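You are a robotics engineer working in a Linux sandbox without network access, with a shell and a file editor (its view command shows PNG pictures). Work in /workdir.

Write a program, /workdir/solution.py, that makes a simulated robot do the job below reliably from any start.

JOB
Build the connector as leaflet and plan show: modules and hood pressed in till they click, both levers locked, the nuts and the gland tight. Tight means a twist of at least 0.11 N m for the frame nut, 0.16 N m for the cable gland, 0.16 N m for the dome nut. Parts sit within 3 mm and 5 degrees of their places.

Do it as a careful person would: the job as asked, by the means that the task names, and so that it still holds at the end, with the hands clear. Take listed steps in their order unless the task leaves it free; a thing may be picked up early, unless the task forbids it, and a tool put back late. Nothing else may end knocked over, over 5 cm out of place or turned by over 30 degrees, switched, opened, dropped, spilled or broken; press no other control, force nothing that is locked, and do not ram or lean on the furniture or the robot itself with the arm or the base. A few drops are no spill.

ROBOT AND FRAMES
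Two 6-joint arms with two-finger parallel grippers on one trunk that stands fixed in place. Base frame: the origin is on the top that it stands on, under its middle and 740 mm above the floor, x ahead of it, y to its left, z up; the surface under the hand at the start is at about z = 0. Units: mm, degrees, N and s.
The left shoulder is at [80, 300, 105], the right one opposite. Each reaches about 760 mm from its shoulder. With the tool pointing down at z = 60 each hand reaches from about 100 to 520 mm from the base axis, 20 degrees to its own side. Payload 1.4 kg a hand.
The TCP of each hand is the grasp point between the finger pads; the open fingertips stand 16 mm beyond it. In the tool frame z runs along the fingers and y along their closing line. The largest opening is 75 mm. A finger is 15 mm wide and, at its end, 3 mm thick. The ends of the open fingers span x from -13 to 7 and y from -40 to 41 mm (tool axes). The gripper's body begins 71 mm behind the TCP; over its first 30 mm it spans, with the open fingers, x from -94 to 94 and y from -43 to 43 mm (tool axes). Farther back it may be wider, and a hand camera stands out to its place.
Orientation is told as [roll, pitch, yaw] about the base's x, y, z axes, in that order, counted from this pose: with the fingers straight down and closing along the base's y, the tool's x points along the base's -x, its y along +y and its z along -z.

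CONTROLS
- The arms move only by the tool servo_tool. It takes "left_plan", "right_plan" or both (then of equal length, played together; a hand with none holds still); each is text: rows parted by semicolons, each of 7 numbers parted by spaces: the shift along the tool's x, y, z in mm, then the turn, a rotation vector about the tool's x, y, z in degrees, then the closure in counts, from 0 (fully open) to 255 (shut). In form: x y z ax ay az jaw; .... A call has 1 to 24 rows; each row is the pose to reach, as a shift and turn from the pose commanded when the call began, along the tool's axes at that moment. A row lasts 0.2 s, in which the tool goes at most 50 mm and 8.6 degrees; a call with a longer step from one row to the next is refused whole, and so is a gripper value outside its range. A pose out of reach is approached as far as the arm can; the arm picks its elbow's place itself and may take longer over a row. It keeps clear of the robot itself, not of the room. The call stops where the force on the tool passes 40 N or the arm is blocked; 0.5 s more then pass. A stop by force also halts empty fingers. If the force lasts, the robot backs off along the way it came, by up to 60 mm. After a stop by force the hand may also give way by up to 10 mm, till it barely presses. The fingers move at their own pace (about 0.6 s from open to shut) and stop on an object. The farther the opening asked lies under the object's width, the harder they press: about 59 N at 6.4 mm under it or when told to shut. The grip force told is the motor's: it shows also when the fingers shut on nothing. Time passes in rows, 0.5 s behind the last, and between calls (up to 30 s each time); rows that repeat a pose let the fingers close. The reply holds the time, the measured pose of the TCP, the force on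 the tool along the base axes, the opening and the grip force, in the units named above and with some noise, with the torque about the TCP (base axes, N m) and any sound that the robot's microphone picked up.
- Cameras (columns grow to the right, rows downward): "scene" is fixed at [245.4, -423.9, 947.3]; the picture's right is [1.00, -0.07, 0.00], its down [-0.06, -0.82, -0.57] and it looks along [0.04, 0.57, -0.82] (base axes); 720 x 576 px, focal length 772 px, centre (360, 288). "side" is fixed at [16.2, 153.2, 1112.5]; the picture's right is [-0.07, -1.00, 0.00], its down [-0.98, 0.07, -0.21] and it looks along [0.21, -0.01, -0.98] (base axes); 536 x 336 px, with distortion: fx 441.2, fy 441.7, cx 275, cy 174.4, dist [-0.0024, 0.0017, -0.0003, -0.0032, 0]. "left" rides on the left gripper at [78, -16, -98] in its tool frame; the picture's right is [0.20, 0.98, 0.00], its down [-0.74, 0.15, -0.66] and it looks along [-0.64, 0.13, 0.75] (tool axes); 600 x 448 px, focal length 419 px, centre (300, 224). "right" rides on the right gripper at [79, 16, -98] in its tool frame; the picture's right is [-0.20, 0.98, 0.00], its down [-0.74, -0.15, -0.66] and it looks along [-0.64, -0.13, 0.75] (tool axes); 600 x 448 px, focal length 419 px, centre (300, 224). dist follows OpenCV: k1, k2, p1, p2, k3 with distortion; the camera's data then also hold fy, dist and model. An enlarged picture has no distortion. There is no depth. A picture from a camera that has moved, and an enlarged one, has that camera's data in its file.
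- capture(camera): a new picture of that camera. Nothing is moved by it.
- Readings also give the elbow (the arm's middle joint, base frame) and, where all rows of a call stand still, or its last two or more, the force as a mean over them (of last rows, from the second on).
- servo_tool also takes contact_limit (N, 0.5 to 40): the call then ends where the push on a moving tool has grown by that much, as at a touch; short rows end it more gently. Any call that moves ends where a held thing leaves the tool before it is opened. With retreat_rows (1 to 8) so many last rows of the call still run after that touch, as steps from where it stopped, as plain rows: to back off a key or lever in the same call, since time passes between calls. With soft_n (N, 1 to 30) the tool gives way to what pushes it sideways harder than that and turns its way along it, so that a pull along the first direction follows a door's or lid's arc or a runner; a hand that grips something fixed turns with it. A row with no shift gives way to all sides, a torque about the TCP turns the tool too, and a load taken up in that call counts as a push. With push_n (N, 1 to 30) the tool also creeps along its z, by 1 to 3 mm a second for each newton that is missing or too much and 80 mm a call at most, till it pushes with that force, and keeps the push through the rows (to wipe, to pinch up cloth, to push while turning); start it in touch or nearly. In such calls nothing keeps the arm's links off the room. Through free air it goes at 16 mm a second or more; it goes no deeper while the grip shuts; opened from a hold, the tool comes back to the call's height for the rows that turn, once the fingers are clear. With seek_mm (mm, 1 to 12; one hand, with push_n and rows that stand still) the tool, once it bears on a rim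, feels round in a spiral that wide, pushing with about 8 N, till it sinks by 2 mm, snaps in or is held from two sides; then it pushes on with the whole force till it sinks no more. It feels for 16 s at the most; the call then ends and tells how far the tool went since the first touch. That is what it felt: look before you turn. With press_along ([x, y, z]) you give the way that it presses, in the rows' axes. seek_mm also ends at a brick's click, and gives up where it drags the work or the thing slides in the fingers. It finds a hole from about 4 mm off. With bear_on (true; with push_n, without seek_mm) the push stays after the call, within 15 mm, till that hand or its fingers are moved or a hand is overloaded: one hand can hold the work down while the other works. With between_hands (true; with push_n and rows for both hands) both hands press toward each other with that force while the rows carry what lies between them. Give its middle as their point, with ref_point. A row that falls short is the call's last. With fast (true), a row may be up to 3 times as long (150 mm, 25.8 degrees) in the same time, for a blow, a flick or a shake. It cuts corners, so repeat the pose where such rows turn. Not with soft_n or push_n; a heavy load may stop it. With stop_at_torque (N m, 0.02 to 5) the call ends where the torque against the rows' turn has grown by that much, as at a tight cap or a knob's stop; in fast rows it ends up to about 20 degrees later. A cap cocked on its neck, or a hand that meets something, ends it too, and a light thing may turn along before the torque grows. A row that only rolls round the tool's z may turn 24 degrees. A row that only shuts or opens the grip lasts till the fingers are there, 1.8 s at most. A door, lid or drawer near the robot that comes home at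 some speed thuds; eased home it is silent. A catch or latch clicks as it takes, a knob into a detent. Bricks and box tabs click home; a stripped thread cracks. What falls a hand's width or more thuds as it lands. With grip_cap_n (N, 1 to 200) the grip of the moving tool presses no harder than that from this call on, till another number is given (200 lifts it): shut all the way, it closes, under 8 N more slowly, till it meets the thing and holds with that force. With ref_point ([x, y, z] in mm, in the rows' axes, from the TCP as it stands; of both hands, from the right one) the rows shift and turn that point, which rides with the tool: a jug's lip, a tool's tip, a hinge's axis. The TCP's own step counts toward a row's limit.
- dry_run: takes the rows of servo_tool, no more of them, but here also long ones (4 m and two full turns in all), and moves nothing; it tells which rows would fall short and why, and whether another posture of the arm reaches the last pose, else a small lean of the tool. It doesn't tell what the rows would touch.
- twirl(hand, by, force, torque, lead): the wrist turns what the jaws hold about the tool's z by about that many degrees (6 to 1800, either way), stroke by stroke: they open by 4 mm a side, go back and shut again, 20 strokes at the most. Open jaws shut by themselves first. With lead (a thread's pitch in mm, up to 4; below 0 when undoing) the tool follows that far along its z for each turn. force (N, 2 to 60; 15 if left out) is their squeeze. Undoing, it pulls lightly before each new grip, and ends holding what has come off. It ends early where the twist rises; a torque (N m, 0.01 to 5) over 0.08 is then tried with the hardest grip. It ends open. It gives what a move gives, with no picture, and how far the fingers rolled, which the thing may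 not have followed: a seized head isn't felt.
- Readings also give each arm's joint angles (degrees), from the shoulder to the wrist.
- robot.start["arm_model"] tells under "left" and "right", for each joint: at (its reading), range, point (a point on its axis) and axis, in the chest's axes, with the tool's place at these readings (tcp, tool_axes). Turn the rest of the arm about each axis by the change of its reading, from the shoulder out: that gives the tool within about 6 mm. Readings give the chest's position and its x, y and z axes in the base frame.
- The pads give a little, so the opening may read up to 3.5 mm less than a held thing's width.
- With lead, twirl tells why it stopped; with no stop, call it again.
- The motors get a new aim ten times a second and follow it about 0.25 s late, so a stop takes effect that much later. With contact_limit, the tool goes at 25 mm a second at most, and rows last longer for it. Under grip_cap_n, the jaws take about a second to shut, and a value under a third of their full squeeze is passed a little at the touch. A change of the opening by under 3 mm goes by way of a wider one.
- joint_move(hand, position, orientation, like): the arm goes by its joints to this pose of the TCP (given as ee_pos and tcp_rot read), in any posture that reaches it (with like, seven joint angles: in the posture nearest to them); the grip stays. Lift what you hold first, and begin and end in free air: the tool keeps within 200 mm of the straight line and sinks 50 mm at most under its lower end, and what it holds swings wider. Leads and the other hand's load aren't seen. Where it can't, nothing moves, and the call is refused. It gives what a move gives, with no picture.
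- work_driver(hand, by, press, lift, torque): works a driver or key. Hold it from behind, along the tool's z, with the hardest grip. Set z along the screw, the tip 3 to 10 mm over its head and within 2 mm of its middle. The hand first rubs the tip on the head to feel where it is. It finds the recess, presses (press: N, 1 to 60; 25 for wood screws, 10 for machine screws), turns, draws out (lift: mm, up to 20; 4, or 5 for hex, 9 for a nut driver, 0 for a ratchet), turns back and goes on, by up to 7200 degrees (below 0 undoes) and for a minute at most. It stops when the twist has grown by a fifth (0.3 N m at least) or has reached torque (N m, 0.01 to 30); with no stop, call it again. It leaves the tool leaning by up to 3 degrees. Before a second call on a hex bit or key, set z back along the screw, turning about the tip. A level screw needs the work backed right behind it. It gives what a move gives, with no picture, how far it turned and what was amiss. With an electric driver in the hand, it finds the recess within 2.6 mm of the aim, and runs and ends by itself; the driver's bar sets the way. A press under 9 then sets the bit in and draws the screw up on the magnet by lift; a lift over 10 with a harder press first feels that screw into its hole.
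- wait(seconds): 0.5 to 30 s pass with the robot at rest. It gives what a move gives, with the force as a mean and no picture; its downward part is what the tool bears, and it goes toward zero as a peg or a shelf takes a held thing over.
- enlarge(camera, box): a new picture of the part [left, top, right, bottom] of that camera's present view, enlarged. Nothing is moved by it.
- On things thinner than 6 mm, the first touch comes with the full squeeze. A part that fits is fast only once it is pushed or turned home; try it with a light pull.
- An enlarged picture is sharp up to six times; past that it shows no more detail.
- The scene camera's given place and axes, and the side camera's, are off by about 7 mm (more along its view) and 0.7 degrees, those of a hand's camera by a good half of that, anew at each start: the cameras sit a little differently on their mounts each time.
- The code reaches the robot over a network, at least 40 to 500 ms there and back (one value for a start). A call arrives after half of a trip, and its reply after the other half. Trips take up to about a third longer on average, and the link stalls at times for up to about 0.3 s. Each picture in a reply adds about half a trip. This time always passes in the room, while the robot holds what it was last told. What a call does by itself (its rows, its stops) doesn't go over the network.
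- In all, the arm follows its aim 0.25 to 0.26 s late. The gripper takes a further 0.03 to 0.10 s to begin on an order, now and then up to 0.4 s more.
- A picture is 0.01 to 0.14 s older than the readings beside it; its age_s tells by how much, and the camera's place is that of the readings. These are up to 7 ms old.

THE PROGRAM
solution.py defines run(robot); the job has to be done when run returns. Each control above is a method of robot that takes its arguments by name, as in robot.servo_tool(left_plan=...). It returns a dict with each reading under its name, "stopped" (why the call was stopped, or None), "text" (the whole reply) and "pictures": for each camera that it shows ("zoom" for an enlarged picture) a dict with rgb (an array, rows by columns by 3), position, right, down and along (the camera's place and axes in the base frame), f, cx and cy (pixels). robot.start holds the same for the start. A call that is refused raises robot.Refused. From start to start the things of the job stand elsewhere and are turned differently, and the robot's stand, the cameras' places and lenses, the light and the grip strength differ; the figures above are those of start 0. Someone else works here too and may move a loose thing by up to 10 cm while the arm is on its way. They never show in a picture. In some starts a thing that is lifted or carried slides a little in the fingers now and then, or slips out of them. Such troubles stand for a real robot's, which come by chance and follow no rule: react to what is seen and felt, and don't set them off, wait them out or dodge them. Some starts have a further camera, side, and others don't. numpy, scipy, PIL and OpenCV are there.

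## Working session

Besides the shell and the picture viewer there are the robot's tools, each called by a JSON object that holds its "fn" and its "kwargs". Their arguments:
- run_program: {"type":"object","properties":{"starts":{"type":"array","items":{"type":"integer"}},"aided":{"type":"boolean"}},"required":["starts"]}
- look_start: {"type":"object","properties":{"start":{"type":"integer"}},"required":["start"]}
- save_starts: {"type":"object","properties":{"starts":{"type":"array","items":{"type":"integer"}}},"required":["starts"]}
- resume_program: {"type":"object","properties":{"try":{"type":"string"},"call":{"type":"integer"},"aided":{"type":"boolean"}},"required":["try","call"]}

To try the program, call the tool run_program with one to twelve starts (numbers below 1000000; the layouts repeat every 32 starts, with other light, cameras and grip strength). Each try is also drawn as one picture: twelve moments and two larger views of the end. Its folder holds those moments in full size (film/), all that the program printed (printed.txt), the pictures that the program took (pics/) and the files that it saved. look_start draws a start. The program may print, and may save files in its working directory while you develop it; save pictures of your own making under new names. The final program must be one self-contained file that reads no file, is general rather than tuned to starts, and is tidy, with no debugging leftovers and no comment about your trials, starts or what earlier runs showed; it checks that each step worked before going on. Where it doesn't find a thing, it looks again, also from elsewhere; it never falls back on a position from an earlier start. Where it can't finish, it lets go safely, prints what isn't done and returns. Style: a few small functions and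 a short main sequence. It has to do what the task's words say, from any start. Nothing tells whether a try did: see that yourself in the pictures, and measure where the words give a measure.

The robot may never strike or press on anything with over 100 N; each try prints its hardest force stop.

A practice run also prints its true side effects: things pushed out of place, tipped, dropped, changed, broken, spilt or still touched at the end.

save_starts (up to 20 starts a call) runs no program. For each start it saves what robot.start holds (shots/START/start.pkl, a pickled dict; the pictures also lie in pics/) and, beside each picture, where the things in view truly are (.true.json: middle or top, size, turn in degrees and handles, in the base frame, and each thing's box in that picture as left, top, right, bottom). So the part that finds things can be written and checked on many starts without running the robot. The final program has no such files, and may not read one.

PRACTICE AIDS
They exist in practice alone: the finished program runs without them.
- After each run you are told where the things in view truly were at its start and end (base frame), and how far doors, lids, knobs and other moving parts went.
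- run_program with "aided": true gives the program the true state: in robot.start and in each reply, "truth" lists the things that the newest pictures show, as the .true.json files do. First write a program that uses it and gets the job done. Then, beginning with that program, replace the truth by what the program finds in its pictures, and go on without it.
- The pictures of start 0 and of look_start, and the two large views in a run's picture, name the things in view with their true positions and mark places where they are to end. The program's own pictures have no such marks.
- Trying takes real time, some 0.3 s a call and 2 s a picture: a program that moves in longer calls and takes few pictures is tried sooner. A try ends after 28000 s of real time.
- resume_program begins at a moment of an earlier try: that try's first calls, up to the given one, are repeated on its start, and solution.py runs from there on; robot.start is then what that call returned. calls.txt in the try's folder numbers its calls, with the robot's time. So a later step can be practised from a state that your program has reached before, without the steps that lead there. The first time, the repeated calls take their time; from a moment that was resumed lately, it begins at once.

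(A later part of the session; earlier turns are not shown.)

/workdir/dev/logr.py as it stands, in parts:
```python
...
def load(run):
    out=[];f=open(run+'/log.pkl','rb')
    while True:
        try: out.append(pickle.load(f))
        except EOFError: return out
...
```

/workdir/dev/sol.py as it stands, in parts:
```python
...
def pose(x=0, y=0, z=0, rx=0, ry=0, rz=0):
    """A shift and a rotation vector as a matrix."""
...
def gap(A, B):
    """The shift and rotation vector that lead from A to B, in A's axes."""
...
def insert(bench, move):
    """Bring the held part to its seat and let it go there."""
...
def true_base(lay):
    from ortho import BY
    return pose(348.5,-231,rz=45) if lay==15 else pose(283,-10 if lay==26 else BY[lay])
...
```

```bash
cd /workdir; cat src/b_view.py src/c_shapes.py
```

```text
# ---------------------------------------------------------------- pictures

class View:
    """A hand camera's picture, with the camera's pose and the shapes that hide parts of it."""

    def __init__(self, picture, camera):
        self.rgb, self.f, self.camera = picture['rgb'], picture['f'], camera
        self.centre = np.array([picture['cx'], picture['cy']]) - 0.5
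        self.size = np.array(self.rgb.shape[1::-1])
        self.tone = cv2.GaussianBlur(np.sqrt(self.rgb.astype(np.float32) * 255), (0, 0), 0.8)
        self.free = np.ones(self.rgb.shape[:2], bool)
        self.hiders = Shape()

    @property
    def eye(self):
        return self.camera[:3, 3]

    def shrunk(self, by):
        """The same view with fewer pixels."""
        cx, cy = (self.centre + 0.5) / by
        small = cv2.resize(self.rgb, None, fx=1 / by, fy=1 / by, interpolation=cv2.INTER_AREA)
        view = View({'rgb': small, 'f': self.f / by, 'cx': cx, 'cy': cy}, self.camera)
        view.free, view.hiders = cv2.resize(np.uint8(self.free), view.size) > 0, self.hiders
        return view

    def pixels(self, points):
        p = (points - self.eye) @ self.camera[:3, :3]
        return p[..., :2] / np.maximum(p[..., 2:], 1) * self.f + self.centre

    def ground(self, pixel, z=0):
        """Where a pixel's ray reaches the height z."""
        ray = self.camera[:3, :3] @ (*(pixel - self.centre), self.f)
        return self.eye + ray * (z - self.eye[2]) / min(ray[2], -10)

    def cover(self, shape, T=np.eye(4), grow=0):
        """The pixels that a shape covers."""
        mask, seen = np.zeros(self.free.shape, np.uint8), inv(self.camera) @ T
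        for solid in shape.solids:
            p = apply(seen, solid)
            ahead, behind = p[p[:, 2] > 30], p[p[:, 2] <= 30, None]
            if len(ahead):
                cuts = ahead + (behind - ahead) * (30 - ahead[:, 2:]) / (behind - ahead)[..., 2:]
                p = np.vstack([ahead, *cuts])
                corners = (p[:, :2] / p[:, 2:] * self.f + self.centre).clip(-9000, 9000)
                cv2.fillConvexPoly(mask, cv2.convexHull(corners.round().astype(np.int32)), 1)
        return cv2.dilate(mask, np.ones((2 * grow + 1,) * 2, np.uint8)) > 0

    def edges(self, shape, T):
        """The shape's edge points that no solid hides."""
        edges = shape.outline(apply(inv(T), self.eye))
        return edges[~self.hiders.hides(self.eye, apply(T, edges[:, :3]))]

    def samples(self, edges, T):
        """Those of the edge points that are in the picture: as they are, as pixels, and the normals there."""
        points = apply(T, edges[:, :3])
        at = self.pixels(points)
        along = self.pixels(points + 0.1 * edges[:, 3:6] @ T[:3, :3].T) - at
        ok = (at > 3).all(1) & (at < self.size - 4).all(1)
        ok &= norm(along, axis=1) * norm(points - self.eye, axis=1) / self.f > 0.02
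        ok[ok] = self.free[at[ok, 1].astype(int), at[ok, 0].astype(int)]
        return edges[ok, :3], at[ok], unit(along[ok])[:, ::-1] * [1, -1]

    def match(self, at, normals, reach):
        """How far along each normal the picture's nearest clear edge lies, and how sure that is."""
        steps = np.arange(-reach - 2, reach + 3)
        line = at[:, None] + steps[None, :, None] * normals[:, None]
        aside = (normals[:, ::-1] * [1, -1])[:, None]
        tones = sum(cv2.remap(self.tone, np.float32(line + side * aside), None, cv2.INTER_LINEAR,
                              borderMode=cv2.BORDER_REPLICATE) for side in (-1.2, 0, 1.2))
        slope = np.sqrt((tones[:, 2:] - tones[:, :-2]) ** 2 @ np.ones(3)) / 6
        a, b, c = slope[:, :-2], slope[:, 1:-1], slope[:, 2:]
        merit = ((b >= a) & (b > c)) * b / (b + 8) * np.exp(-0.7 * (steps[2:-2] / reach) ** 2)
        best = np.arange(len(at)), merit.argmax(1)
        a, b, c = a[best], b[best], c[best]
        offset = best[1] - reach + np.clip(0.5 * (a - c) / np.minimum(a - 2 * b + c, -1e-6), -0.5, 0.5)
        return offset, np.where(merit[best] > 0, b * b / (b * b + 25), 0)

    @cached_property
    def slopes(self):
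        """The products of the picture's slopes: xx, xy and yy."""
        gx, gy = (cv2.Sobel(self.tone, -1, i, 1 - i, scale=1 / 8) for i in (1, 0))
        return [square @ np.ones(3, np.float32) for square in (gx * gx, gx * gy, gy * gy)]

    @cached_property
    def edge_maps(self):
        """How strong an edge there is near each pixel, for twelve directions."""
        xx, xy, yy = self.slopes
        power, spread = (xx + yy) / (xx + yy + 30) * self.free, cv2.magnitude(xx - yy, 2 * xy) + 1e-6
        cosine, sine, maps = (xx - yy) / spread, 2 * xy / spread, []
        for k in range(12):
            facing = cv2.addWeighted(cosine, math.cos(k * math.pi / 6) / 2, sine, math.sin(k * math.pi / 6) / 2, 0.5)
            maps.append(cv2.GaussianBlur(cv2.dilate(power * cv2.pow(facing, 8), np.ones((3, 3))), (0, 0), 1.2))
        return np.array(maps)

    def slide(self, shape, T, reach):
        """Shift the shape over the table, by reach at most, to where its edges fit best; give score and pose."""
        points, _, normals = self.samples(self.edges(shape, T), T)
        if len(points) < 10:
            return 0, T
        keep = np.linspace(0, len(points) - 1, min(len(points), 100)).astype(int)
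        bins = np.int32(np.round(np.arctan2(normals[keep, 1], normals[keep, 0]) * 12 / np.pi)) % 12
        steps = np.linspace(-reach, reach, int(0.7 * reach * self.f / norm(T[:3, 3] - self.eye)) | 3)
        shifts = np.stack(np.meshgrid(steps, steps, 0), -1).reshape(-1, 3)
        x, y, z = np.float32(shifts @ self.camera[:3, :3]).T[..., None] + np.float32(
            apply(inv(self.camera) @ T, points[keep])).T[:, None]
        u, v = (np.int32(w / z * np.float32(self.f) + np.float32(c + 0.5)).clip(0, n - 1)
                for w, c, n in zip((x, y), self.centre, self.size.tolist()))
        scores = self.edge_maps.take((bins * self.size[1] + v) * self.size[0] + u).mean(1)
        return scores.max(), pose(*shifts[scores.argmax()]) @ T

    def fit(self, shape, T, prior, reaches=(8, 6, 4, 3, 2, 2), home=None):
        """Fit the shape's edges, held to home (else T) by the information matrix prior.

        Gives the pose, the share of the edges that were found and the picture's information on the pose.
        """
        home = T if home is None else home
        for turn, reach in enumerate(reaches):
            if turn % 3 == 0:
                edges = self.edges(shape, T)
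            points, at, normals = self.samples(edges, T)
            if len(points) < 10:
                return T, 0, np.zeros((6, 6))
            offset, sure = self.match(at, normals, reach)
            seen = inv(self.camera) @ T
            p = apply(seen, points)
            shift = np.column_stack([normals, -(normals * p[:, :2]).sum(1) / p[:, 2]]) * self.f / p[:, 2:] @ seen[:3, :3]
            J, x, pull = np.hstack([shift, np.radians(np.cross(points, shift))]), np.zeros(6), prior @ gap(home, T)
            for _ in range(4):
                weight = sure / (1 + ((offset - J @ x) / (0.3 * reach)) ** 2) ** 2 / (0.7 * reach) ** 2
                info = J.T * weight @ J
                x = np.linalg.solve(info + prior, J.T * weight @ offset - pull)
            T = T @ pose(*x)
        return T, (sure * np.exp(-((offset - J @ x) / 1.2) ** 2)).sum() / (len(offset) + 5), info


def detail(image):
    """An image without its grain and its slow shading."""
    return cv2.GaussianBlur(np.float32(image), (0, 0), 0.8) - cv2.GaussianBlur(np.float32(image), (0, 0), 2.5)


def leeway(sigmas, T=np.eye(4)):
    """The information matrix for a pose T whose shifts and turns, in the outer axes, have these spreads."""
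    turn = np.zeros((6, 6))
    turn[:3, :3] = turn[3:, 3:] = T[:3, :3]
    return turn.T / np.square(sigmas) @ turn


# ---------------------------------------------------------------- the things, each in its own frame

def lever_shape():
    """The open lever at the base's left end, in the base's frame: two cheeks with hooks, and the bar."""
    plate = ((39.3, 42), (46, 35.5), (97.7, 32), (101, 42), (84.5, 62.5), (70, 65.7), (43.5, 48))
    hook = ((70, 65.7), (59.7, 74.3), (63.5, 77), (84.5, 62.5))
    bar = ((103.5, 27.5), (110, 36.5), (96, 46.5), (89.5, 37.5))
    cheeks = [[(i * x, y, z) for x in (28, 30) for y, z in outline] for i in SIDES for outline in (plate, hook)]
    return Shape([*cheeks, [(29 * i, y, z) for i in SIDES for y, z in bar]])


def lever_pose(side, raised):
    return pose(rz=90 - 90 * side) @ about((0, 45, 42), (raised, 0, 0))


def base_shape(left=0, right=0):
    """The base with its levers raised by so much."""
    return BASE.plus(LEVER, lever_pose(1, left)).plus(LEVER, lever_pose(-1, right))


def board_shape(width, run, height, depth):
    """A leaning board, from the middle of its front foot."""
    face = np.array([(0, width / 2, 0), (0, -width / 2, 0), (run, -width / 2, height), (run, width / 2, height)])
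    return Shape(marks=[face], plain=[np.r_[face, rect(1, width, 0, (depth, 0))]], step=6)


SIDES = (1, -1)
SLOTS = 17 * (np.arange(6) - 2.5)
STUD = 63.6
PLATE, HOLDER_SIZE = (108.7, 239.3, 8), (200, 60, 17.5)
BASE = Shape([box(108.7, 239.3, 0, 8), box(41.7, 147.9, 58, 65.5),
              *[rod(9.8, 8, 8.8, (i * 44, j * 108.9), 16) for i, j in product(SIDES, SIDES)],
              *[rod(4, 65.5, 81.5, (0, j * STUD), 12) for j in SIDES]],
             [rect(13.7, 59.7, 8, (-43, 0)), rect(38, 107, 65.5), rect(48.5, 154.2, 58)],
             [box(48.5, 154.2, 8, 58)], step=3)
LEVER = lever_shape()
HOUSING = Shape(plain=[box(61, 170, 8, 78), box(61, 220, 27, 62), box(15, 62, 7, 8, (-43, 0))])  # the base but its plate
FEET = Shape(plain=[box(76, 205, 0, 3, (60, 300 * side)) for side in SIDES])
HOLDER = Shape([box(200, 60, 0, 17.5)], [rect(16.9, 33, 17.5, (32 * k, 0)) for k in np.arange(6) - 2.5], step=3)
LEAFLET, PLAN = board_shape(420, 135, 265, 193), board_shape(270, 90, 179, 143)
FRAME = Shape([box(36.7, 102.2, 0, 22), *[box(19.6, 21.1, 11, 13.5, (0, j * 61.65)) for j in SIDES]],
              [*[rect(32.4, 16, 22, (0, y)) for y in SLOTS], *[ring(7, 13.5, (0, j * STUD), 12) for j in SIDES]])
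NUT = Shape([rod(14, 0.4, 12.1), rod(16.4, 12.1, 25.1)],
            [ring(7.85, 26.1, n=16), ring(14.3, 26.1), ring(7.85, 0, n=16)[::-1]], step=1.5)
HOOD = Shape([box(50.2, 154, 0, 59.5), rod(39.2, 59.5, 64.5),
              *[apply(pose(0, j * 45, 13.4, ry=90 * i), rod(5.3, 25.1, 30.5, n=12)) for i, j in product(SIDES, SIDES)]],
             [ring(24.7, 64.5)], step=3)
GLAND = Shape([rod(23, 0, 7.4), apply(pose(rz=30), rod(36.5, 7.4, 18.7, n=6)), rod(27.05, 18.7, 30)],
              [ring(25.2, 31.1), ring(21.1, 31.1), ring(19.15, 30), ring(19.15, 0)[::-1]])
BUNG = Shape([rod(17.9, 0.6, 20.4), rod(13.05, 20.4, 39)], step=1.5)
DOME = Shape([rod(35.9, 0.6, 15), np.r_[ring(33.3, 19), ring(24.2, 22.1)]],
             [ring(15.2, 22.1), ring(27, 0)[::-1]], [rod(33.1, 15, 19)])
TABLE = Shape(plain=[box(3000, 3000, -200, 0)])
MAST = Shape(plain=[rod(108, 0, 68, n=12), rod(80, 68, 120, n=12), np.r_[ring(60, 120, n=8), ring(60, 650, (-150, 0), 8)]])
WALLS = Shape(plain=[box(100, 3000, 0, 1200, (500, 0)), box(3000, 100, 0, 1200, (0, -720))])  # in the base's frame


class Kind:
    """A sort of part. It looks the same after a turn by period about its axis.

    Each grip is a width and a pose, along whose y the pads close; the first is the best. At the height clear
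    above its seat the part touches nothing yet, and at the height release the fingers let it go.
    """

    def __init__(self, name, shape, colour, period, grips, clear, release):
        self.name, self.shape, self.colour, self.period, self.grips = name, shape, colour, period, grips
        self.clear, self.release = clear, release
        self.spins = np.array([pose(rz=a) for a in range(0, 360, 180 if period == 180 else 30)])
        self.corners = np.vstack(shape.solids)
        self.middle = np.array([0, 0, self.corners[:, 2].max() / 2])
        self.radius = norm(self.corners - self.middle, axis=1).max()
        self.rests = [self.laid(turn) for turn in (pose(), pose(ry=90), pose(rx=180), pose(rz=90) @ pose(rx=90))]
        self.rests = self.rests[:4 if period == 180 else 3]
        self.twins = [about(self.middle, (180, 0, 0))]  # poses that are easily mistaken for the true one
        if name == 'frame':
            self.twins = [pose(y=y) for y in (-34, -17, 17, 34)]
        self.patterns = []  # how the contacts on its top look, if it has any
        self.slants = [self.laid(turn) for turn in (pose(ry=20), pose(rx=20), pose(ry=45), pose(ry=68))]

    def laid(self, turn):
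        """The part turned so, on the level z = 0, with its middle over the origin."""
        x, y, _ = apply(turn, self.middle)
        return pose(-x, -y, -apply(turn, self.corners)[:, 2].min()) @ turn


def module_kind(name, colour, diameters, contacts):
    """A sort of module, whose contacts are rings with these inner and outer diameters."""
    rings = [ring(d, 35.8, at, 8 if d < 5 else 14) for d in diameters for at in contacts]
    grips = [(30.6, pose(z=26)), (14, pose(z=26, rz=90)), (30.6, pose(z=14)),
             *[(35.8, pose(3, 0, 18, rx=90 * side)) for side in SIDES]]
    kind = Kind(name, Shape([box(14.1, 30.6, 0, 35.8)], rings, step=1.5), colour, 180, grips, 39, 11)
    zones = np.digitize(2 * norm(MODULE_TOP[..., None, :2] - contacts, axis=-1).min(-1), diameters)
    kind.patterns = [detail(zones == k)[4:-4, 4:-4] for k in (0, 1)]
    return kind


MODULE_TOP = np.dstack(np.meshgrid(np.linspace(-7, 7, 29), np.linspace(-15, 15, 61), 35.8))
KINDS = {kind.name: kind for kind in (
    Kind('hood', HOOD, 'grey', 180, [(50.2, pose(0, y, 36, rz=90)) for y in (0, 20, -20)], 41, 1),
    Kind('frame', FRAME, 'grey', 180, [(36.7, pose(0, y, 16, rz=90)) for y in (0, 25, -25)], 19, 3.5),
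    Kind('bung', BUNG, 'red', 1, [(12.8, pose(z=33)), (17.9, pose(z=12))], 25, 3),
    Kind('frame nut', NUT, 'brass', 1, [(16, pose(z=17))], 16, 5),
    module_kind('air module', 'blue', (7.6, 9.3), [(0, 6.54 * j) for j in SIDES]),
    module_kind('signal module', 'beige', (2.3, 4.1), [(3.62 * i, 4.36 * (j - 2.5)) for i in SIDES for j in range(6)]),
    module_kind('power module', 'black', (6, 7.85), [(0, 8.7 * j) for j in (-1, 0, 1)]),
    Kind('dome nut', DOME, 'black', 1, [(36, pose(z=13))], 33, 4),
    Kind('gland', GLAND, 'silver', 60, [(27, pose(z=29)), (34, pose(z=13))], 12, 3.8))}

# A finger's sections, from the tip back: z, least x, inner y and outer y (from the pad's face).
FINGER = np.array([(14.5, -5.9, 0, 2.8), (-12.4, -29.2, 0.8, 7.6), (-45, -58.9, 3, 21.2), (-66, -94, 3, 37)])


def finger_section(z, side, opening, count=2):
    back, inner, outer = (np.interp(-z, -FINGER[:, 0], FINGER[:, k]) for k in (1, 2, 3))
    return [(x, side * (opening / 2 + y), z) for x in np.linspace(back, 6.3, count) for y in (inner, outer)]


@lru_cache(64)
def finger_shape(opening):
    """Both fingers and the body behind them, in the tool's frame; only the outline of their front parts is used for fits."""
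    pieces = [finger_section(a, side, opening) + finger_section(b, side, opening)
              for a, b in zip(FINGER[:, 0], FINGER[1:, 0]) for side in SIDES]
    shape = Shape(pieces[:4], plain=[*pieces[4:], box(106, 100, -95, -66, (-41, 0))], step=1.5)
    shape.edges = shape.edges[(np.abs(shape.edges[:, 5]) > 0.1) | (shape.edges[:, 2] > 10)] * np.r_[np.ones(12), 0]
    return shape


@lru_cache(64)
def hand_balls(opening, side):
    """Balls (x, y, z, radius) that fill the fingers, the gripper's body and the camera, in the tool's frame."""
    fingers = [(*p, 0) for z in (16, 10, 3, -4, -12, -21, -32, -45, -55, -66) for i in SIDES
               for p in finger_section(z, i, opening, 3 + int((16 - z) / 10))]
    body = [(x, y, -84, 14) for x in range(-82, 9, 18) for y in (-31, -10, 10, 31)]
    camera = [(x, -16 * side, -104, 25 if x > 70 else 14) for x in (5, 30, 55, 80)]
    return np.array(fingers + body + camera + [(-44, 0, z, 38) for z in (-115, -145)], float)
```

```bash
cd /workdir; cat src/a_geometry.py; cat dev/v.sh; cat dev/m_full.py; cat dev/res.py; ls dev; ls runs | tail -12; du -sh runs; df -h . | tail -1; cat /tmp/p.py
```

```text
"""Build the modular connector with two arms and their hand cameras.

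Every part is found by fitting its edges in the pictures. The same fits, on the fixed base, correct
the arms' readings. Poses are 4 x 4 matrices in the robot's frame; units are mm, degrees and N.
"""
import math
from collections import namedtuple
from functools import cached_property, lru_cache
from itertools import product

import cv2
import numpy as np
from numpy.linalg import inv, norm
from scipy.spatial import ConvexHull
from scipy.spatial.distance import cdist


class Trouble(Exception):
    """A step did not work."""


# ---------------------------------------------------------------- geometry

def pose(x=0, y=0, z=0, rx=0, ry=0, rz=0):
    """A shift and a rotation vector as a matrix."""
    angle = math.hypot(rx, ry, rz) or 1e-12
    a, b, c = float(rx) / angle, float(ry) / angle, float(rz) / angle
    s, k = math.sin(math.radians(angle)), 1 - math.cos(math.radians(angle))
    return np.array([(1 - k * (b * b + c * c), k * a * b - s * c, k * a * c + s * b, x),
                     (k * a * b + s * c, 1 - k * (a * a + c * c), k * b * c - s * a, y),
                     (k * a * c - s * b, k * b * c + s * a, 1 - k * (a * a + b * b), z), (0, 0, 0, 1.0)])


def gap(A, B):
    """The shift and rotation vector that lead from A to B, in A's axes."""
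    D = inv(A) @ B
    axis = np.array([D[2, 1] - D[1, 2], D[0, 2] - D[2, 0], D[1, 0] - D[0, 1]]) / 2
    sine = math.hypot(*axis) or 1e-12
    angle = math.atan2(sine, D.trace() / 2 - 1)
    turn = cv2.Rodrigues(D[:3, :3])[0].ravel() if angle > 3 else axis * angle / sine
    return np.concatenate([D[:3, 3], np.degrees(turn)])


def apply(T, points):
    return np.asarray(points, float) @ T[:3, :3].T + T[:3, 3]


def unit(v):
    return v / norm(v, axis=-1, keepdims=True)


def about(point, turn):
    """The motion that turns by a rotation vector about a point."""
    return pose(*point, *turn) @ pose(*-np.asarray(point, float))


def carry(T):
    """The matrix that takes a small shift and turn from T's axes to the outer ones."""
    A = np.zeros((6, 6))
    A[:3, :3] = A[3:, 3:] = T[:3, :3]
    x, y, z = np.radians(T[:3, 3])
    A[:3, 3:] = np.array([(0, -z, y), (z, 0, -x), (-y, x, 0)]) @ T[:3, :3]
    return A


def heading(T):
    return np.degrees(np.arctan2(T[1, 0], T[0, 0]))


def upright(T, z=0):
    """The pose on a level surface that is nearest to T."""
    return pose(T[0, 3], T[1, 3], z, rz=heading(T))


def ranked(entries):
    """The entries by their first item, the highest first."""
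    return sorted(entries, key=lambda entry: -entry[0])


def rect(x, y, z, at=(0, 0)):
    return np.array([[at[0] + i * x / 2, at[1] + j * y / 2, z] for i, j in ((1, 1), (-1, 1), (-1, -1), (1, -1))])


def ring(d, z, at=(0, 0), n=24):
    a = np.arange(n) * 2 * np.pi / n
    return np.c_[at[0] + d / 2 * np.cos(a), at[1] + d / 2 * np.sin(a), np.full(n, z)]


def box(x, y, z0, z1, at=(0, 0)):
    return np.r_[rect(x, y, z0, at), rect(x, y, z1, at)]


def rod(d, z0, z1, at=(0, 0), n=24):
    return np.r_[ring(d, z0, at, n), ring(d, z1, at, n)]


class Shape:
    """Convex solids and flat marks, with points along their edges; plain solids have no such points."""

    def __init__(self, solids=(), marks=(), plain=(), step=2.0):
        self.solids = [np.asarray(points, float) for points in (*solids, *plain)]
        hulls = [ConvexHull(points) for points in self.solids]
        self.planes = [np.unique(hull.equations.round(5), axis=0) for hull in hulls]
        lines = []
        for hull in hulls[:len(solids)]:
            for i, neighbours in enumerate(hull.neighbors):
                for j in neighbours[neighbours > i]:
                    n1, n2 = hull.equations[[i, j], :3]
                    if n1 @ n2 < 0.9999:
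                        ends = hull.points[np.intersect1d(hull.simplices[i], hull.simplices[j])]
                        lines.append((*ends, n1, n2, n1 @ n2 < 0.85))
        for points in marks:
            n = unit(np.cross(points[1] - points[0], points[2] - points[1]))
            lines += [(a, b, n, n, True) for a, b in zip(points, np.roll(points, -1, 0))]
        rows = [np.zeros((0, 13))]
        for a, b, n1, n2, sharp in lines:
            count = max(1, round(norm(b - a) / step))
            along = (np.arange(count)[:, None] + 0.5) / count
            rows.append(np.c_[a + (b - a) * along, np.tile(np.r_[unit(b - a), n1, n2, sharp], (count, 1))])
        self.edges = np.vstack(rows)  # point, direction, both faces' normals, sharp or not

    def plus(self, other, T):
        """This shape with another one set at T."""
        both, edges = Shape(), other.edges.copy()
        edges[:, :12] = (edges[:, :12].reshape(-1, 3) @ T[:3, :3].T).reshape(-1, 12)
        edges[:, :3] += T[:3, 3]
        both.solids = self.solids + [apply(T, points) for points in other.solids]
        both.planes = self.planes + [planes @ inv(T) for planes in other.planes]
        both.edges = np.vstack([self.edges, edges])
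        return both

    @cached_property
    def bounds(self):
        """A ball around each solid: middles and radii."""
        middles = np.reshape([points.mean(0) for points in self.solids], (-1, 3))
        return middles, np.array([cdist([m], points).max() for m, points in zip(middles, self.solids)])

    def distance(self, points, most=120):
        """How far the points lie outside the shape, at least; no more than most is told."""
        middles, radii = self.bounds
        near = [self.planes[k] for k in np.flatnonzero(cdist(middles, points).min(1) - radii < most)]
        planes = np.vstack([(0, 0, 0, most), *near])
        starts = np.cumsum([0, 1] + [len(faces) for faces in near])[:-1]
        return np.maximum.reduceat(planes[:, :3] @ points.T + planes[:, 3:], starts).min(0)

    def hides(self, eye, points):
        hidden, (middles, radii) = np.zeros(len(points), bool), self.bounds
        ahead = (middles - eye) @ unit(points - eye).T
        passes = ((middles - eye) ** 2).sum(1)[:, None] - ahead ** 2 < radii[:, None] ** 2
        for k in np.flatnonzero(passes.any(1)):
            planes, rays = self.planes[k], np.flatnonzero(passes[k])
            a = planes[:, :3] @ points[rays].T + planes[:, 3:] + 0.05
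            b = (planes[:, :3] @ eye + planes[:, 3] + 0.05)[:, None]
            t = a / (a - b + 1e-12)
            enter = np.where(a > 0, np.where(b > 0, 9, t), 0).max(0)
            hidden[rays] |= enter < np.where((b > 0) & (a <= 0), t, 1).min(0)
        return hidden

    def outline(self, eye):
        """The edge points that show from the eye."""
        edges = self.edges
        sight = unit(eye - edges[:, :3])
        f1, f2 = (sight * edges[:, 6:9]).sum(1), (sight * edges[:, 9:12]).sum(1)
        edges = edges[np.where(edges[:, 12] > 0, np.maximum(f1, f2) > 0.12, f1 * f2 < 0)]
        return edges[~self.hides(eye, edges[:, :3])]


#!/bin/bash
# v.sh run from to [extra exclude]
awk -v a=${2:-0} -v b=${3:-99999} '{n=substr($1,2)+0} n>=a&&n<=b' /workdir/runs/$1/dbg.txt | grep -v -E "${4:-drive|sighting|stroke|grip |identify|sweep|grasp miss}" | sed "s/np.float64//g; s/'stopped': 'stopped//" | cut -c1-160
_run=run
def run(robot):
    robot=begin(robot)
    try: _run(robot)
    except Exception: traceback.print_exc(file=sys.stdout)
    print('calls',robot.n,'clock',robot.clock,'cpu %.0f'%time.process_time())
"""python3 dev/res.py run step : build a solution that resumes that run at the checkpoint"""
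import sys,glob,re,os
run=glob.glob('/workdir/runs/'+sys.argv[1]+'*')[0];k=sys.argv[2]
n=int(re.search(r'#(\d+) CHECKPOINT '+k,open(run+'/dbg.txt').read()).group(1));last=int(sys.argv[3]) if len(sys.argv)>3 else 99
open('/workdir/dev/m_res.py','w').write(f'''
def run(robot):
    robot,bench=resume(robot,'{run}/ck_{k}.pkl',{n})
    try:
        todo=steps(bench)
        for k in range({int(k)},min({last},len(todo))):
            checkpoint('%02d'%k,bench);persist(bench,*todo[k][1:])
        print('built');withdraw(bench)
    except Exception: traceback.print_exc(file=sys.stdout)
    print('calls',robot.n,'clock',robot.clock,'cpu %.0f'%time.process_time())
''')
os.system('cd /workdir && python3 build.py dev/m_res.py');print(os.path.basename(run),n)
__pycache__
arm_2left.pkl
arm_5left.pkl
arm_5right.pkl
armerr.py
basefit.pkl
calls.py
calq.py
calstudy.pkl
calstudy.py
calstudy2.py
col.pkl
colstat.py
finger.pkl
fit_base.py
fit_finger.py
fitdims.py
harness.py
joint.pkl
joint.py
kin.py
lag.py
logr.py
m_cal.py
m_full.py
m_res.py
m_sv.py
m_x.py
mont.py
ortho.py
prof.py
rect.py
res.py
sol.py
stiff.py
sub.py
t_board.py
t_end.py
t_id.py
t_ld.py
t_look.py
t_mount.py
t_plan.py
t_rec.py
t_seat.py
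t_spots.py
v.sh
vis.py
x_lib.py
zs.py
043_start44
043_start47
043_start52
043_start62
043_start63
044_start5
045_start69
045_start72
045_start76
045_start79
045_start84
045_start95
3.9G	runs
/dev/vda        252G  5.6G   76G   7% /
import sys,re;sys.path.insert(0,'/workdir/dev')
from sol import *
from logr import load
def told(d,h):
    r,p,y=d[h+'_tcp_rot'];return pose(*d[h+'_ee_pos'],rz=y)@pose(ry=p)@pose(rx=r)@DOWN
for run in sys.argv[1:]:
    L={n:(name,kw,d) for n,name,kw,d,_ in load('/workdir/runs/'+run)}
    for m in re.finditer(r'#(\d+) pressed.*\] (\w*)\n',open(f'/workdir/runs/{run}/dbg.txt').read()):
        n=int(m[1]);kw,d=L[n][1:];h='left' if 'left_plan' in kw else 'right'
        k=n-1
        if len(kw[h+'_plan'].split(';'))<24 and len(L[k][1].get(h+'_plan','').split(';'))==24: k-=1
        A,B=told(L[k][2],h),told(d,h);a,b=apply(A,(0,0,14.5)),apply(B,(0,0,14.5))
        tr=[(t['centre'],t['tilt']) for t in d.get('truth',[]) if 'module' in t['name'] and 78.5<t['centre'][2]<95]
        print(run[-2:],n,h[0],'lean',(A[:2,2]*57).round(),'x',A[:2,0].round(1),'tip moved',(b-a).round(1),d[h+'_contact_force'],m[2],tr)
```

```bash
cd /workdir; cat dev/harness.py dev/x_lib.py dev/logr.py | head -150; dev/v.sh 045_start72 0 99999 drive; ls runs/045_start72
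```

```text
# ==== dev harness
import sys, pickle, time, io, os, traceback
sys.path.insert(0,'/workdir/dev')
from logr import Log
DEV={'out':None,'robot':None,'n':0}
def _fmt(a):
    if isinstance(a,(float,np.floating)): return '%.2f'%a
    if isinstance(a,np.ndarray): return '['+' '.join(('%.2f'%v if abs(v)<10 else '%.1f'%v) for v in a.ravel())+']'
    return str(a)
def note(*a):
    print(('#%d '%DEV['robot'].n if DEV['robot'] else '')+' '.join(_fmt(x) for x in a),file=DEV['out'] or sys.stdout,flush=True)
def draw(view,items,k=1):
    im=cv2.resize(view.rgb[:,:,::-1],None,fx=k,fy=k,interpolation=cv2.INTER_CUBIC)
    for i,(shape,T) in enumerate(items):
        if T is None: continue
        for u in view.samples(view.edges(shape,T),T)[1]: cv2.circle(im,tuple(((u+.5)*k*16-8).astype(int).tolist()),10,((0,255,0),(255,0,255),(0,255,255))[i%3],-1,cv2.LINE_AA,4)
    return im
def show(name,view,*items):
    if DEV['robot']:
        cv2.imwrite('s%04d_%s.jpg'%(DEV['robot'].n,name),draw(view,items))
        with open('views.pkl','ab') as f: pickle.dump(dict(n=DEV['robot'].n,name=name,png=cv2.imencode('.png',view.rgb)[1],f=view.f,c=view.centre,camera=view.camera,tool=view.tool,q=view.q,opening=view.arm.opening,hand=view.arm.name,poses=[T for _,T in items]),f)
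def saved_views(run):
    f=open(f'/workdir/runs/{run}/views.pkl','rb')
    while True:
        try: d=pickle.load(f)
        except EOFError: return
        yield d
def as_view(d):
    v=View(dict(rgb=cv2.imdecode(d['png'],1),f=d['f'],cx=d['c'][0]+.5,cy=d['c'][1]+.5),d['camera']);v.tool=d['tool'];v.q=d['q'];v.arm=type('A',(),dict(opening=d['opening'],name=d['hand']))
    v.free=~v.cover(finger_shape(round(d['opening'])),v.tool,3);return v
class _P(pickle.Pickler):
    def persistent_id(s,o):
        if o is DEV['robot']: return 'robot'
        if isinstance(o,dict) and 'pictures' in o: return 'none'
        if isinstance(o,(Shape,)) or type(o).__name__=='Kind':
            for k,v in globals().items():
                if v is o: return 'G'+k
            for k,v in KINDS.items():
                if v is o: return 'K'+k
        if isinstance(o,type) and o.__name__ in globals() and globals()[o.__name__] is o and o.__module__==Arm.__module__: return 'G'+o.__name__
class _U(pickle.Unpickler):
    def persistent_load(s,k): return DEV['robot'] if k=='robot' else None if k=='none' else KINDS[k[1:]] if k[0]=='K' else KINDS[k[1:].lower()+' module'].shape if k[1:] in('POWER','AIR','SIGNAL') else globals()[k[1:]]
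def checkpoint(name,bench):
    if DEV['robot']:
        with open('ck_%s.pkl'%name,'wb') as f: _P(f).dump(bench)
        note('CHECKPOINT',name,'clock',DEV['robot'].clock,'cpu',time.process_time())
def restore(path):
    b=_U(open(path,'rb')).load();b.shunned=[]
    return b
def begin(robot,n=0):
    robot=Log(robot);robot.n=n;DEV.update(out=open('dbg.txt','w'),robot=robot);return robot
NAMES={'module frame':'frame','connector hood':'hood','cable gland':'gland','sealing bung':'bung'}
def start_no(): return int(os.getcwd().split('start')[-1].split('_')[0])
def true_base(lay):
    from ortho import BY
    return pose(348.5,-231,rz=45) if lay==15 else pose(283,-10 if lay==26 else BY[lay])
def from_truth(bench,lay):
    TR=pickle.load(open('/workdir/truth_all.pkl','rb'))[lay];W=bench.base.pose@inv(true_base(lay))
    bench.fixtures=[t for t in bench.fixtures if t.name!='unsurveyed']
    for t in TR:
        n=NAMES.get(t['name'],t['name'])
        if n in KINDS: bench.parts.append(Part(KINDS[n],W@pose(*t['centre'][:2],t['foot_top_z'][0],rz=t['yaw']-90*(n in('frame','hood')))))
        if n in('leaflet','module plan'): bench.fixtures.append(Thing(n,LEAFLET if n=='leaflet' else PLAN,W@pose(*t['centre'][:2],rz=t['yaw']+90)@pose(-t['size'][1]/2)))
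def resume(robot,path,n):
    robot=begin(robot,n);bench=restore(path)
    for a in bench.arms:
        if a.name+'_ee_pos' in robot.start: a.read(robot.start)
        if a.name+'_ee_pos' in robot.start: a.anchor()
    return robot,bench
def extras(r):
    d={k:(v[:110] if isinstance(v,str) else v) for k,v in r.items() if not any(k.startswith(x) for x in('left_','right_','chest','text','pictures','truth','left joints','right joints','stopped in','clock','arm_model')) and v is not None}
    w=DEV.get('watch')
    if w and 'truth' in r: d['T']=[(*map(int,t['centre']),*((t['now'],) if 'now' in t else (int(t['yaw']),t['tilt']))) for t in r['truth'] if any(n in t['name'] for n in w) and t['centre'][2]>30]
    return d
def offline(run,ck):
    R=type('R',(),dict(n=0,Refused=Exception));DEV['robot']=R;b=restore(f'/workdir/runs/{run}/ck_{ck}.pkl');DEV['robot']=None;return b
def why(bench,arm,q,opening=None):
    hand,links=arm.balls(q,opening);balls=np.vstack([hand,links[6:]-(0,0,0,8)]);out=[]
    for n,s,T in [('mast',MAST,np.eye(4))]+[(t.name,t.shape,t.pose) for t in bench.fixtures+bench.parts if t.pose is not None]:
        d=Shape().plus(s,T).distance(balls[:,:3])-balls[:,3];out.append((round(d.min(),1),n,int(d.argmin())-len(hand)))
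    o=bench.other(arm);return sorted(out)[:3],round(ball_gap(balls,np.vstack(o.balls(o.q))[-51:])-10),round(ball_gap(hand,links[:9])+10),round(spare(q))
def watch(*n): DEV['watch']=n
def fetch(bench,name,seat,rise,k=0,leans=LEANS):
    part=[p for p in bench.parts if p.name==name and p.seat is None][k]
    plans=[(*plan_move(bench,a,part,[bench.base.pose@seat],rise,leans),a) for a in bench.arms]
    note([p[0] for p in plans]);cost,grasp,width,goal,arm=best_of(plans);note(arm.name,arm.joints(goal@grasp))
    take(bench,arm,part,grasp,width)
    bench.go(arm,arm.joints(pose(z=rise)@goal@inv(part.in_hand)))
    return arm,part,inv(bench.base.pose)@goal,width
def leave(bench,arm,part,seat,width,rise=40):
    arm.set_jaws(width+8);arm.load=None;part.seat=seat;part.pose=bench.base.pose@seat;arm.line(pose(z=rise)@arm.tool())
    v=arm.look(part.pose[:3,3],70);show('left',v,(assembly(bench),bench.base.pose))
def lower(bench,arm,part,seat,h0):
    T=line_up(bench,arm,part,seat);arm.settle(pose(z=h0)@T,.7,3)
    T=line_up(bench,arm,part,seat);arm.settle(pose(z=h0)@T,.5,4)
    return T
def arc(bench,arm,centre,width,leans=(0,),skip=()):
    obstacles=bench.obstacles(*skip);best=(0,)
    for lean in leans:
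        G=grasp_pose((0,0,0),lean);ok=[awkwardness(bench,arm,pose(*centre,rz=a)@G,1,width+9,obstacles)<np.inf and arm.joints(pose(*centre,rz=a)@G)[5] for a in range(0,360,10)]
        for s in range(36):
            n=0
            while n<35 and ok[(s-n)%36] and (n==0 or abs(ok[(s-n)%36]-ok[(s-n+1)%36])<40): n+=1
            if min(n,16)-abs(lean)/12>best[0]: best=(min(n,16)-abs(lean)/12,lean,s*10,(min(n,16)-1)*10)
    note('arc',best);_,lean,a0,span=best
    return [pose(*centre,rz=a0-k)@grasp_pose((0,0,0),lean) for k in np.linspace(0,span,int(span/7.5)+1)]
def strokes(bench,arm,poses,width,count,torque,sink=1.5,stops=3):
    for k in range(count):
        arm.set_jaws(width+9)
        i=int(np.argmin([norm(gap(arm.tool(),T)) for T in poses]))
        arm.trace(poses[i::-1]);arm.settle(poses[0],.8,2)
        arm.set_jaws(0);note('grip',arm.opening,gap(arm.tool(),poses[0]))
        ok=arm.trace([pose(z=-sink*min(1,j/3))@T for j,T in enumerate(poses)][1:],stop_at_torque=torque)
        note('stroke',k,gap(poses[0],arm.tool())[5],ok);stops-=not ok
        if not stops: return
def see_work(bench,arm,view):
    work=assembly(bench)
    T,share,_=view.fit(work,bench.base.pose,leeway((3,3,2,.6,.6,.6)),(12,8,6,4,3,2,2));note('work',share,gap(bench.base.pose,T));show('work',view,(work,T));return T
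def strokes(bench,arm,poses,width,count,torque,sink=1.5,stops=3):
    for k in range(count):
        arm.set_jaws(width+16)
        i=int(np.argmin([norm(gap(arm.tool(),T)) for T in poses]))
        arm.trace(poses[i::-1]);arm.settle(poses[0],.8,2)
        arm.set_jaws(0);note('grip',arm.opening,gap(arm.tool(),poses[0]))
        i=short=0
        while i<len(poses)-2:
            T0=arm.tool();ok=arm.trace([pose(z=-sink)@T for T in poses[i+1:]],stop_at_torque=torque)
            by=norm(gap(T0,arm.tool())[3:]);note('stroke',k,by,ok)
            if ok: break
            short=short+1 if by<15 else 0
            if short==stops-1: return
            i=int(np.argmin([norm(gap(arm.tool(),T)[3:]) for T in poses]))
def overtwist(arm,centre,steps):
    T0=arm.tool();tot=0
    for d in steps:
        tot+=d;arm.follow([arm.joints(about(centre,(0,0,-tot))@T0)])
        note('   cmd',tot,'hand',norm(gap(T0,arm.tool())[3:]),'Tz',arm.reading('ft_torque')[2])
import pickle,sys,atexit,time,numpy as np
np.set_printoptions(precision=2,suppress=True,linewidth=200)
class Log:
    """wraps the robot, logs every call to log.pkl"""
    def __init__(s,robot):
        s.r=robot;s.start=robot.start;s.Refused=robot.Refused;s.n=0;s.f=open('log.pkl','wb');s.tag='';s.put('start',{},robot.start)
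    def put(s,name,kw,r):
        d={k:v for k,v in r.items() if k!='pictures'}
        d['pictures']={c:{k:v for k,v in p.items() if k!='rgb'} for c,p in r.get('pictures',{}).items()}
        pickle.dump((s.n,name,kw,d,s.tag),s.f);s.f.flush();s.last=r;s.clock=r.get('clock',s.__dict__.get('clock',0))
    def __getattr__(s,name):
        def call(**kw):
            s.n+=1
#7 mount left [0.86 0.85 0.88] [-6.83 2.09 8.78 0.15 -0.46 0.10]
#15 mount right [0.89 0.84 0.79] [4.11 -1.12 -12.4 -0.59 -0.52 0.42]
#19 base? 0.74 [273.1 -13.5 5.21] 2.20
#20 sighting left base [0.08 5.06 79.2 87.3 58.4 90.1] 0.61 [-0.27 -0.12 -1.31 0.01 0.32 -0.04]
#22 sighting left base [61.0 25.3 71.0 51.7 69.0 94.0] 0.49 [5.46 21.0 -10.3 0.10 3.67 -0.58]
#22 sighting left holder [61.0 25.3 71.0 51.7 69.0 94.0] 0.80 [21.1 -0.43 -5.92 2.85 -2.26 -0.20]
#24 sighting left base [65.4 3.00 118.3 7.89 76.4 93.4] 0.59 [-5.49 -1.02 10.0 0.69 -1.59 0.56]
#24 sighting left holder [65.4 3.00 118.3 7.89 76.4 93.4] 0.68 [-1.33 0.38 2.77 0.80 -0.43 0.18]
#26 sighting left base [17.7 -35.5 140.8 46.0 44.9 51.1] 0.40 [0.14 0.92 -3.64 -0.15 -1.48 -0.53]
#28 sighting left base [79.4 -4.05 101.0 74.9 112.0 -3.19] 0.48 [5.51 3.90 -1.78 0.30 0.12 -0.26]
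#30 sighting left base [44.1 48.9 45.0 78.0 38.8 24.1] 0.48 [0.50 2.43 1.16 0.16 -0.01 0.68]
#30 sighting left holder [44.1 48.9 45.0 78.0 38.8 24.1] 0.85 [2.81 -3.09 1.03 0.38 -0.00 0.44]
#32 sighting left base [34.8 -24.4 101.6 80.0 82.4 -89.9] 0.55 [2.76 3.98 -2.87 0.36 1.11 0.40]
#32 sighting left holder [34.8 -24.4 101.6 80.0 82.4 -89.9] 0.85 [14.4 -4.15 -1.91 -0.20 -1.40 0.39]
#34 sighting left base [80.8 21.8 57.8 71.7 114.5 -110.3] 0.61 [1.47 -0.54 2.02 0.47 -0.68 0.33]
#34 sighting left holder [80.8 21.8 57.8 71.7 114.5 -110.3] 0.87 [0.92 -2.96 1.95 -0.41 -0.50 0.32]
#36 sighting left base [105.8 -27.9 115.2 78.5 140.1 -104.8] 0.52 [-0.84 1.30 0.11 0.80 -0.18 0.01]
#36 sighting left holder [105.8 -27.9 115.2 78.5 140.1 -104.8] 0.74 [6.04 2.16 0.97 0.44 -1.40 0.32]
#38 sighting left base [79.2 2.88 119.6 8.94 110.8 -109.4] 0.58 [0.40 -0.14 -0.59 -0.08 -0.33 0.78]
#38 sighting left holder [79.2 2.88 119.6 8.94 110.8 -109.4] 0.87 [1.31 -3.17 2.06 0.14 0.03 0.49]
#38 calibrated left 16 [0.08 0.08 5.41 0.90 -0.80 -0.00 0.00 0.85 -0.34 -3.37 -1.16 -2.72] [295.4 -15.4 0.00]
#41 sighting right base [22.1 -1.02 115.5 53.5 54.0 53.4] 0.53 [-15.4 1.78 -3.14 -1.10 1.58 -0.10]
#43 sighting right holder [-14.4 -47.2 136.3 68.9 73.6 76.9] 0.77 [0.32 2.23 -2.01 1.99 -0.09 -0.67]
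#45 sighting right holder [-38.4 2.20 114.2 84.3 59.1 86.0] 0.86 [-0.04 -1.28 4.22 0.40 -0.19 -0.42]
#47 sighting right base [21.7 27.7 80.8 82.3 54.5 103.7] 0.61 [-0.60 0.41 1.14 0.09 0.88 -0.05]
#49 sighting right base [51.5 3.07 100.1 62.9 91.3 112.1] 0.45 [0.92 1.14 1.87 0.27 -0.01 0.01]
#51 sighting right holder [61.4 -10.7 125.9 82.3 123.0 -27.4] 0.74 [-1.53 -0.93 1.24 0.42 0.32 0.18]
#53 sighting right base [72.7 23.3 81.0 82.9 117.9 -86.5] 0.57 [-0.20 -0.02 0.02 0.40 1.27 0.20]
#55 sighting right base [35.5 -21.5 111.5 67.9 82.4 -89.0] 0.57 [2.74 -1.09 1.66 0.46 0.80 -0.22]
#57 sighting right base [103.6 -34.7 113.9 84.9 139.7 -106.1] 0.57 [-1.59 1.39 1.25 0.46 0.82 -0.02]
#57 sighting right holder [103.6 -34.7 113.9 84.9 139.7 -106.1] 0.79 [3.20 2.04 0.35 0.67 -0.06 -0.06]
#57 calibrated right 10 [0.41 -2.11 -5.45 -0.18 -0.62 -0.17 -1.03 0.26 -0.89 -0.91 -0.90 -1.38] [293.9 -13.9 0.00]
#57 board leaflet 77.20 0.56 [4.05 3.74] [236.9 50.0 2.48 -0.45 -0.09 4.79]
#61 board leaflet 83.90 0.56 [4.05 3.74] [236.9 50.0 2.48 -0.45 -0.09 4.79]
#63 board leaflet 92.70 0 [8.00 8.00] [250.0 45.0 0.00 0.00 0.00 -0.00]
#65 board leaflet 104.20 0 [8.00 8.00] [250.0 45.0 0.00 0.00 0.00 -0.00]
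calls.txt
dbg.txt
film
film.png
log.pkl
pics
printed.txt
s0022_cal.jpg
s0024_cal.jpg
s0026_cal.jpg
s0028_cal.jpg
s0030_cal.jpg
s0032_cal.jpg
s0034_cal.jpg
s0036_cal.jpg
s0038_cal.jpg
s0041_cal.jpg
s0043_cal.jpg
s0045_cal.jpg
s0047_cal.jpg
s0049_cal.jpg
s0051_cal.jpg
s0053_cal.jpg
s0055_cal.jpg
s0057_cal.jpg
solution.py
views.pkl
```

```bash
cd /workdir; python3 /tmp/p.py 045_start69 045_start76 045_start79 045_start84 045_start95
```

```text
76 497 l lean [ 0. -0.] x [-0. -1.] tip moved [ -0.4   2.7 -18.8] [1.4, 0.8, 17.6] snap []
76 535 l lean [ 0. -0.] x [-0. -1.] tip moved [ -0.9   2.6 -18.6] [-2.0, 0.9, 15.8] snap []
76 593 l lean [ 0. -0.] x [-0. -1.] tip moved [ -0.2   2.6 -18.3] [0.5, 0.2, 16.2] snap []
76 636 l lean [ 0. -0.] x [-0. -1.] tip moved [ -2.6   2.4 -18.8] [-2.1, 1.5, 15.0] snap []
76 710 l lean [ 0. -0.] x [0. 1.] tip moved [ -2.9  -2.7 -18.8] [0.3, -0.2, 18.2] snap []
76 746 l lean [ 0. -0.] x [0. 1.] tip moved [ -1.9  -2.5 -19.5] [1.9, -0.3, 15.8] snap []
79 469 r lean [ 6. -7.] x [-0.7  0.7] tip moved [  0.3   0.2 -17.4] [0.1, -1.2, 16.6] snap []
79 510 r lean [ 6. -7.] x [-0.7  0.7] tip moved [ -0.4  -0.9 -18.3] [1.7, 0.6, 17.6] snap []
79 661 r lean [ 6. -8.] x [-0.7  0.7] tip moved [ -0.8  -0.6 -17.4] [0.0, -0.3, 17.1] snap []
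79 790 r lean [-1. -1.] x [ 0.7 -0.7] tip moved [ -3.3   2.6 -17.7] [1.2, 0.3, 19.5] snap []
79 863 r lean [-1. -1.] x [-0.7  0.7] tip moved [ 0.4 -1.9 -6. ] [-0.4, -1.4, 27.6]  [([332.0, -214.0, 93.0], 22)]
79 872 r lean [-1. -1.] x [-0.7  0.7] tip moved [ 0.1 -0.9 -7.3] [-0.8, -1.7, 30.2]  [([332.0, -214.0, 93.0], 23)]
79 882 r lean [-1. -1.] x [-0.7  0.7] tip moved [-0.3 -1.7 -7.8] [0.3, -0.3, 34.6]  [([332.0, -214.0, 93.0], 24)]
84 486 l lean [ 0. -0.] x [-0.  1.] tip moved [  0.4  -2.7 -19.1] [-1.6, 1.1, 15.6] snap []
84 542 l lean [ 0. -9.] x [-0.  1.] tip moved [ -3.6   1.2 -18.3] [0.6, -0.4, 17.8] snap []
84 601 l lean [ 0. -9.] x [-0.  1.] tip moved [ -1.8   0.4 -18. ] [2.3, -2.6, 16.9] snap []
84 663 l lean [ 0. -9.] x [-0.  1.] tip moved [ -2.4   0.1 -19.3] [-0.7, 1.2, 16.8] snap []
84 705 l lean [ 0. -9.] x [-0.  1.] tip moved [ -1.4  -0.7 -17.4] [-1.2, 2.3, 17.1] snap []
84 781 l lean [-0. -9.] x [-0.  1.] tip moved [ -1.5  -2.7 -18.9] [0.7, -1.6, 19.1] snap []
95 461 l lean [ 3. -3.] x [0. 1.] tip moved [ -0.5  -2.6 -19.5] [2.9, -0.9, 17.9] snap []
95 515 l lean [ 2. -2.] x [0. 1.] tip moved [  0.2  -6.4 -18.6] [1.9, -0.6, 17.9] snap []
95 572 l lean [  2. -11.] x [0. 1.] tip moved [ -0.8  -0.2 -16.9] [0.1, -1.1, 15.6] snap []
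95 613 l lean [  2. -12.] x [0. 1.] tip moved [ -3.3  -0.6 -18.7] [-1.6, 0.7, 15.8] snap []
```

View /workdir/runs/045_start72/film.png

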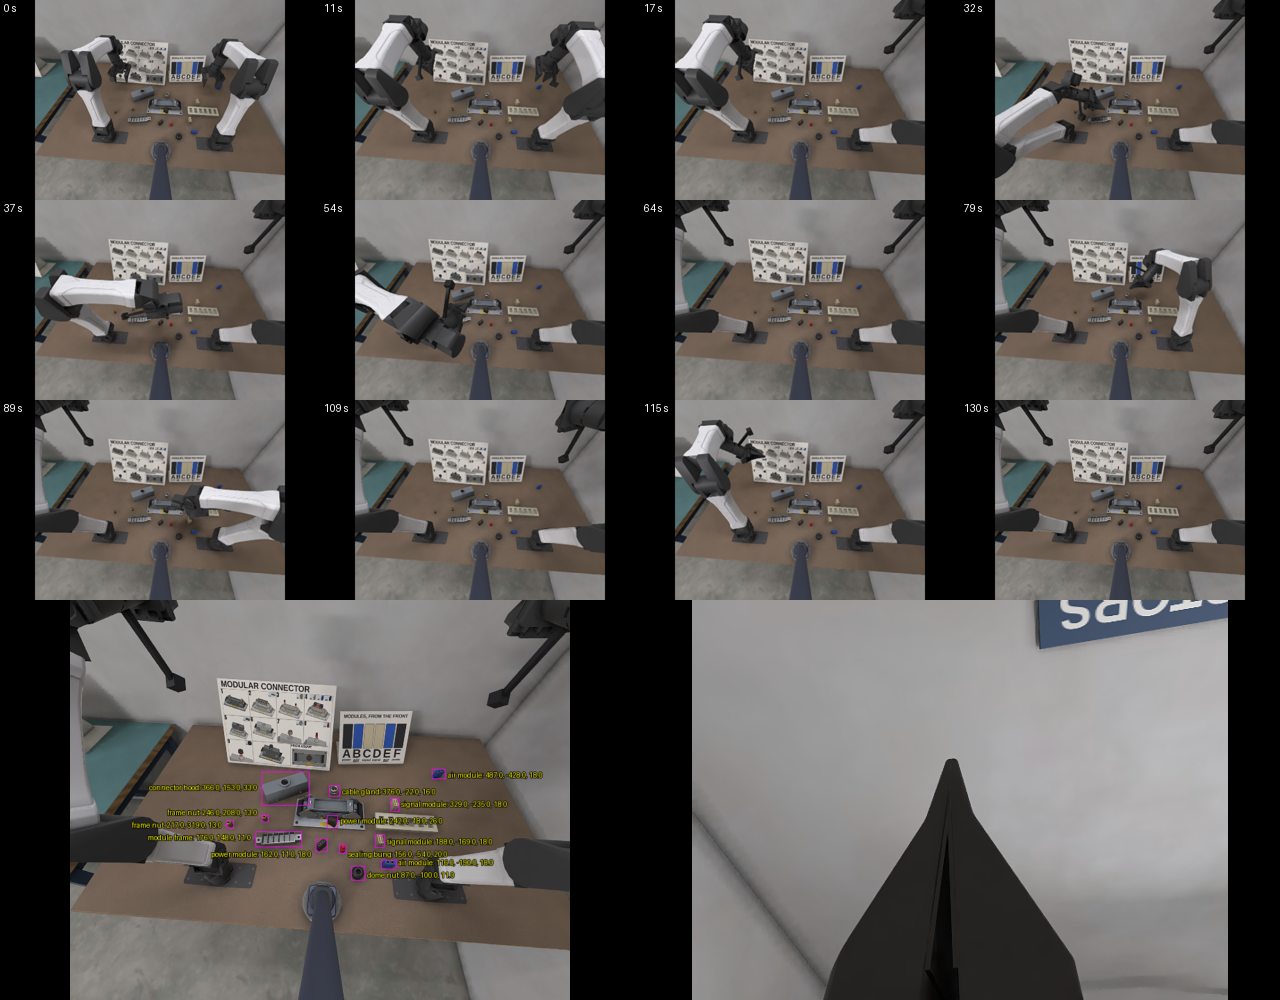

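```bash
cd /workdir; ls runs/045_start72/pics | tail -12; python3 - <<'E'
import pickle,numpy as np
TR=pickle.load(open('truth_all.pkl','rb'))
import sys;sys.path.insert(0,'dev')
from sol import *
for lay in range(32):
    try: B=true_base(lay)
    except Exception as e: print(lay,e);continue
    out=[]
    for t in TR[lay]:
        if t['name'] in('leaflet','module plan'):
            T=pose(*t['centre'][:2],rz=t['yaw']+90)@pose(-t['size'][1]/2)
            out.append(gap(B,T)[[0,1,5]].round())
    print(lay,out)
E
```

```text
068_right.json
068_right.png
070_right.json
070_right.png
076_left.json
076_left.png
078_left.json
078_left.png
080_left.json
080_left.png
083_left.json
083_left.png
0 [array([214., 155.,   1.])]
1 [array([ 249., -247.,    2.])]
2 [array([203., 222.,  -5.])]
3 []
4 [array([216., 198.,  -4.])]
5 [array([ 213., -235.,   -3.])]
6 [array([180., 146.,  -2.]), array([ 199., -293.,   -5.])]
7 []
8 [array([209., 217.,  -2.]), array([ 251., -161.,    5.])]
9 [array([218., 190.,  -5.])]
10 [array([161., 232.,   1.])]
11 [array([ 223., -300.,   10.])]
12 [array([230., 169.,   5.])]
13 [array([230., 151.,  -4.])]
14 [array([205., 141.,   3.]), array([ 212., -265.,   -3.])]
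15 [array([217., 120.,   1.])]
16 [array([200., 218.,   0.])]
17 [array([ 149., -340.,    1.]), array([221., 217.,  -5.])]
18 [array([189., 185., -11.])]
19 [array([211., 174.,  -3.])]
20 [array([230., 151.,   3.]), array([ 198., -252.,    5.])]
21 [array([200., 149.,   0.])]
22 [array([ 228., -255.,   15.])]
23 [array([188., 118.,  16.])]
24 [array([ 250., -214.,  -20.])]
25 [array([ 246., -248.,  -10.]), array([218., 183.,   6.])]
26 [array([194., 211.,  -6.]), array([ 248., -211.,   -8.])]
27 [array([220., 181.,  -4.])]
28 [array([221., 133.,  -1.])]
29 [array([ 231., -281.,   -1.]), array([205., 146.,   4.])]
30 [array([210., 181.,   6.])]
31 [array([208., 157.,  -1.])]
```

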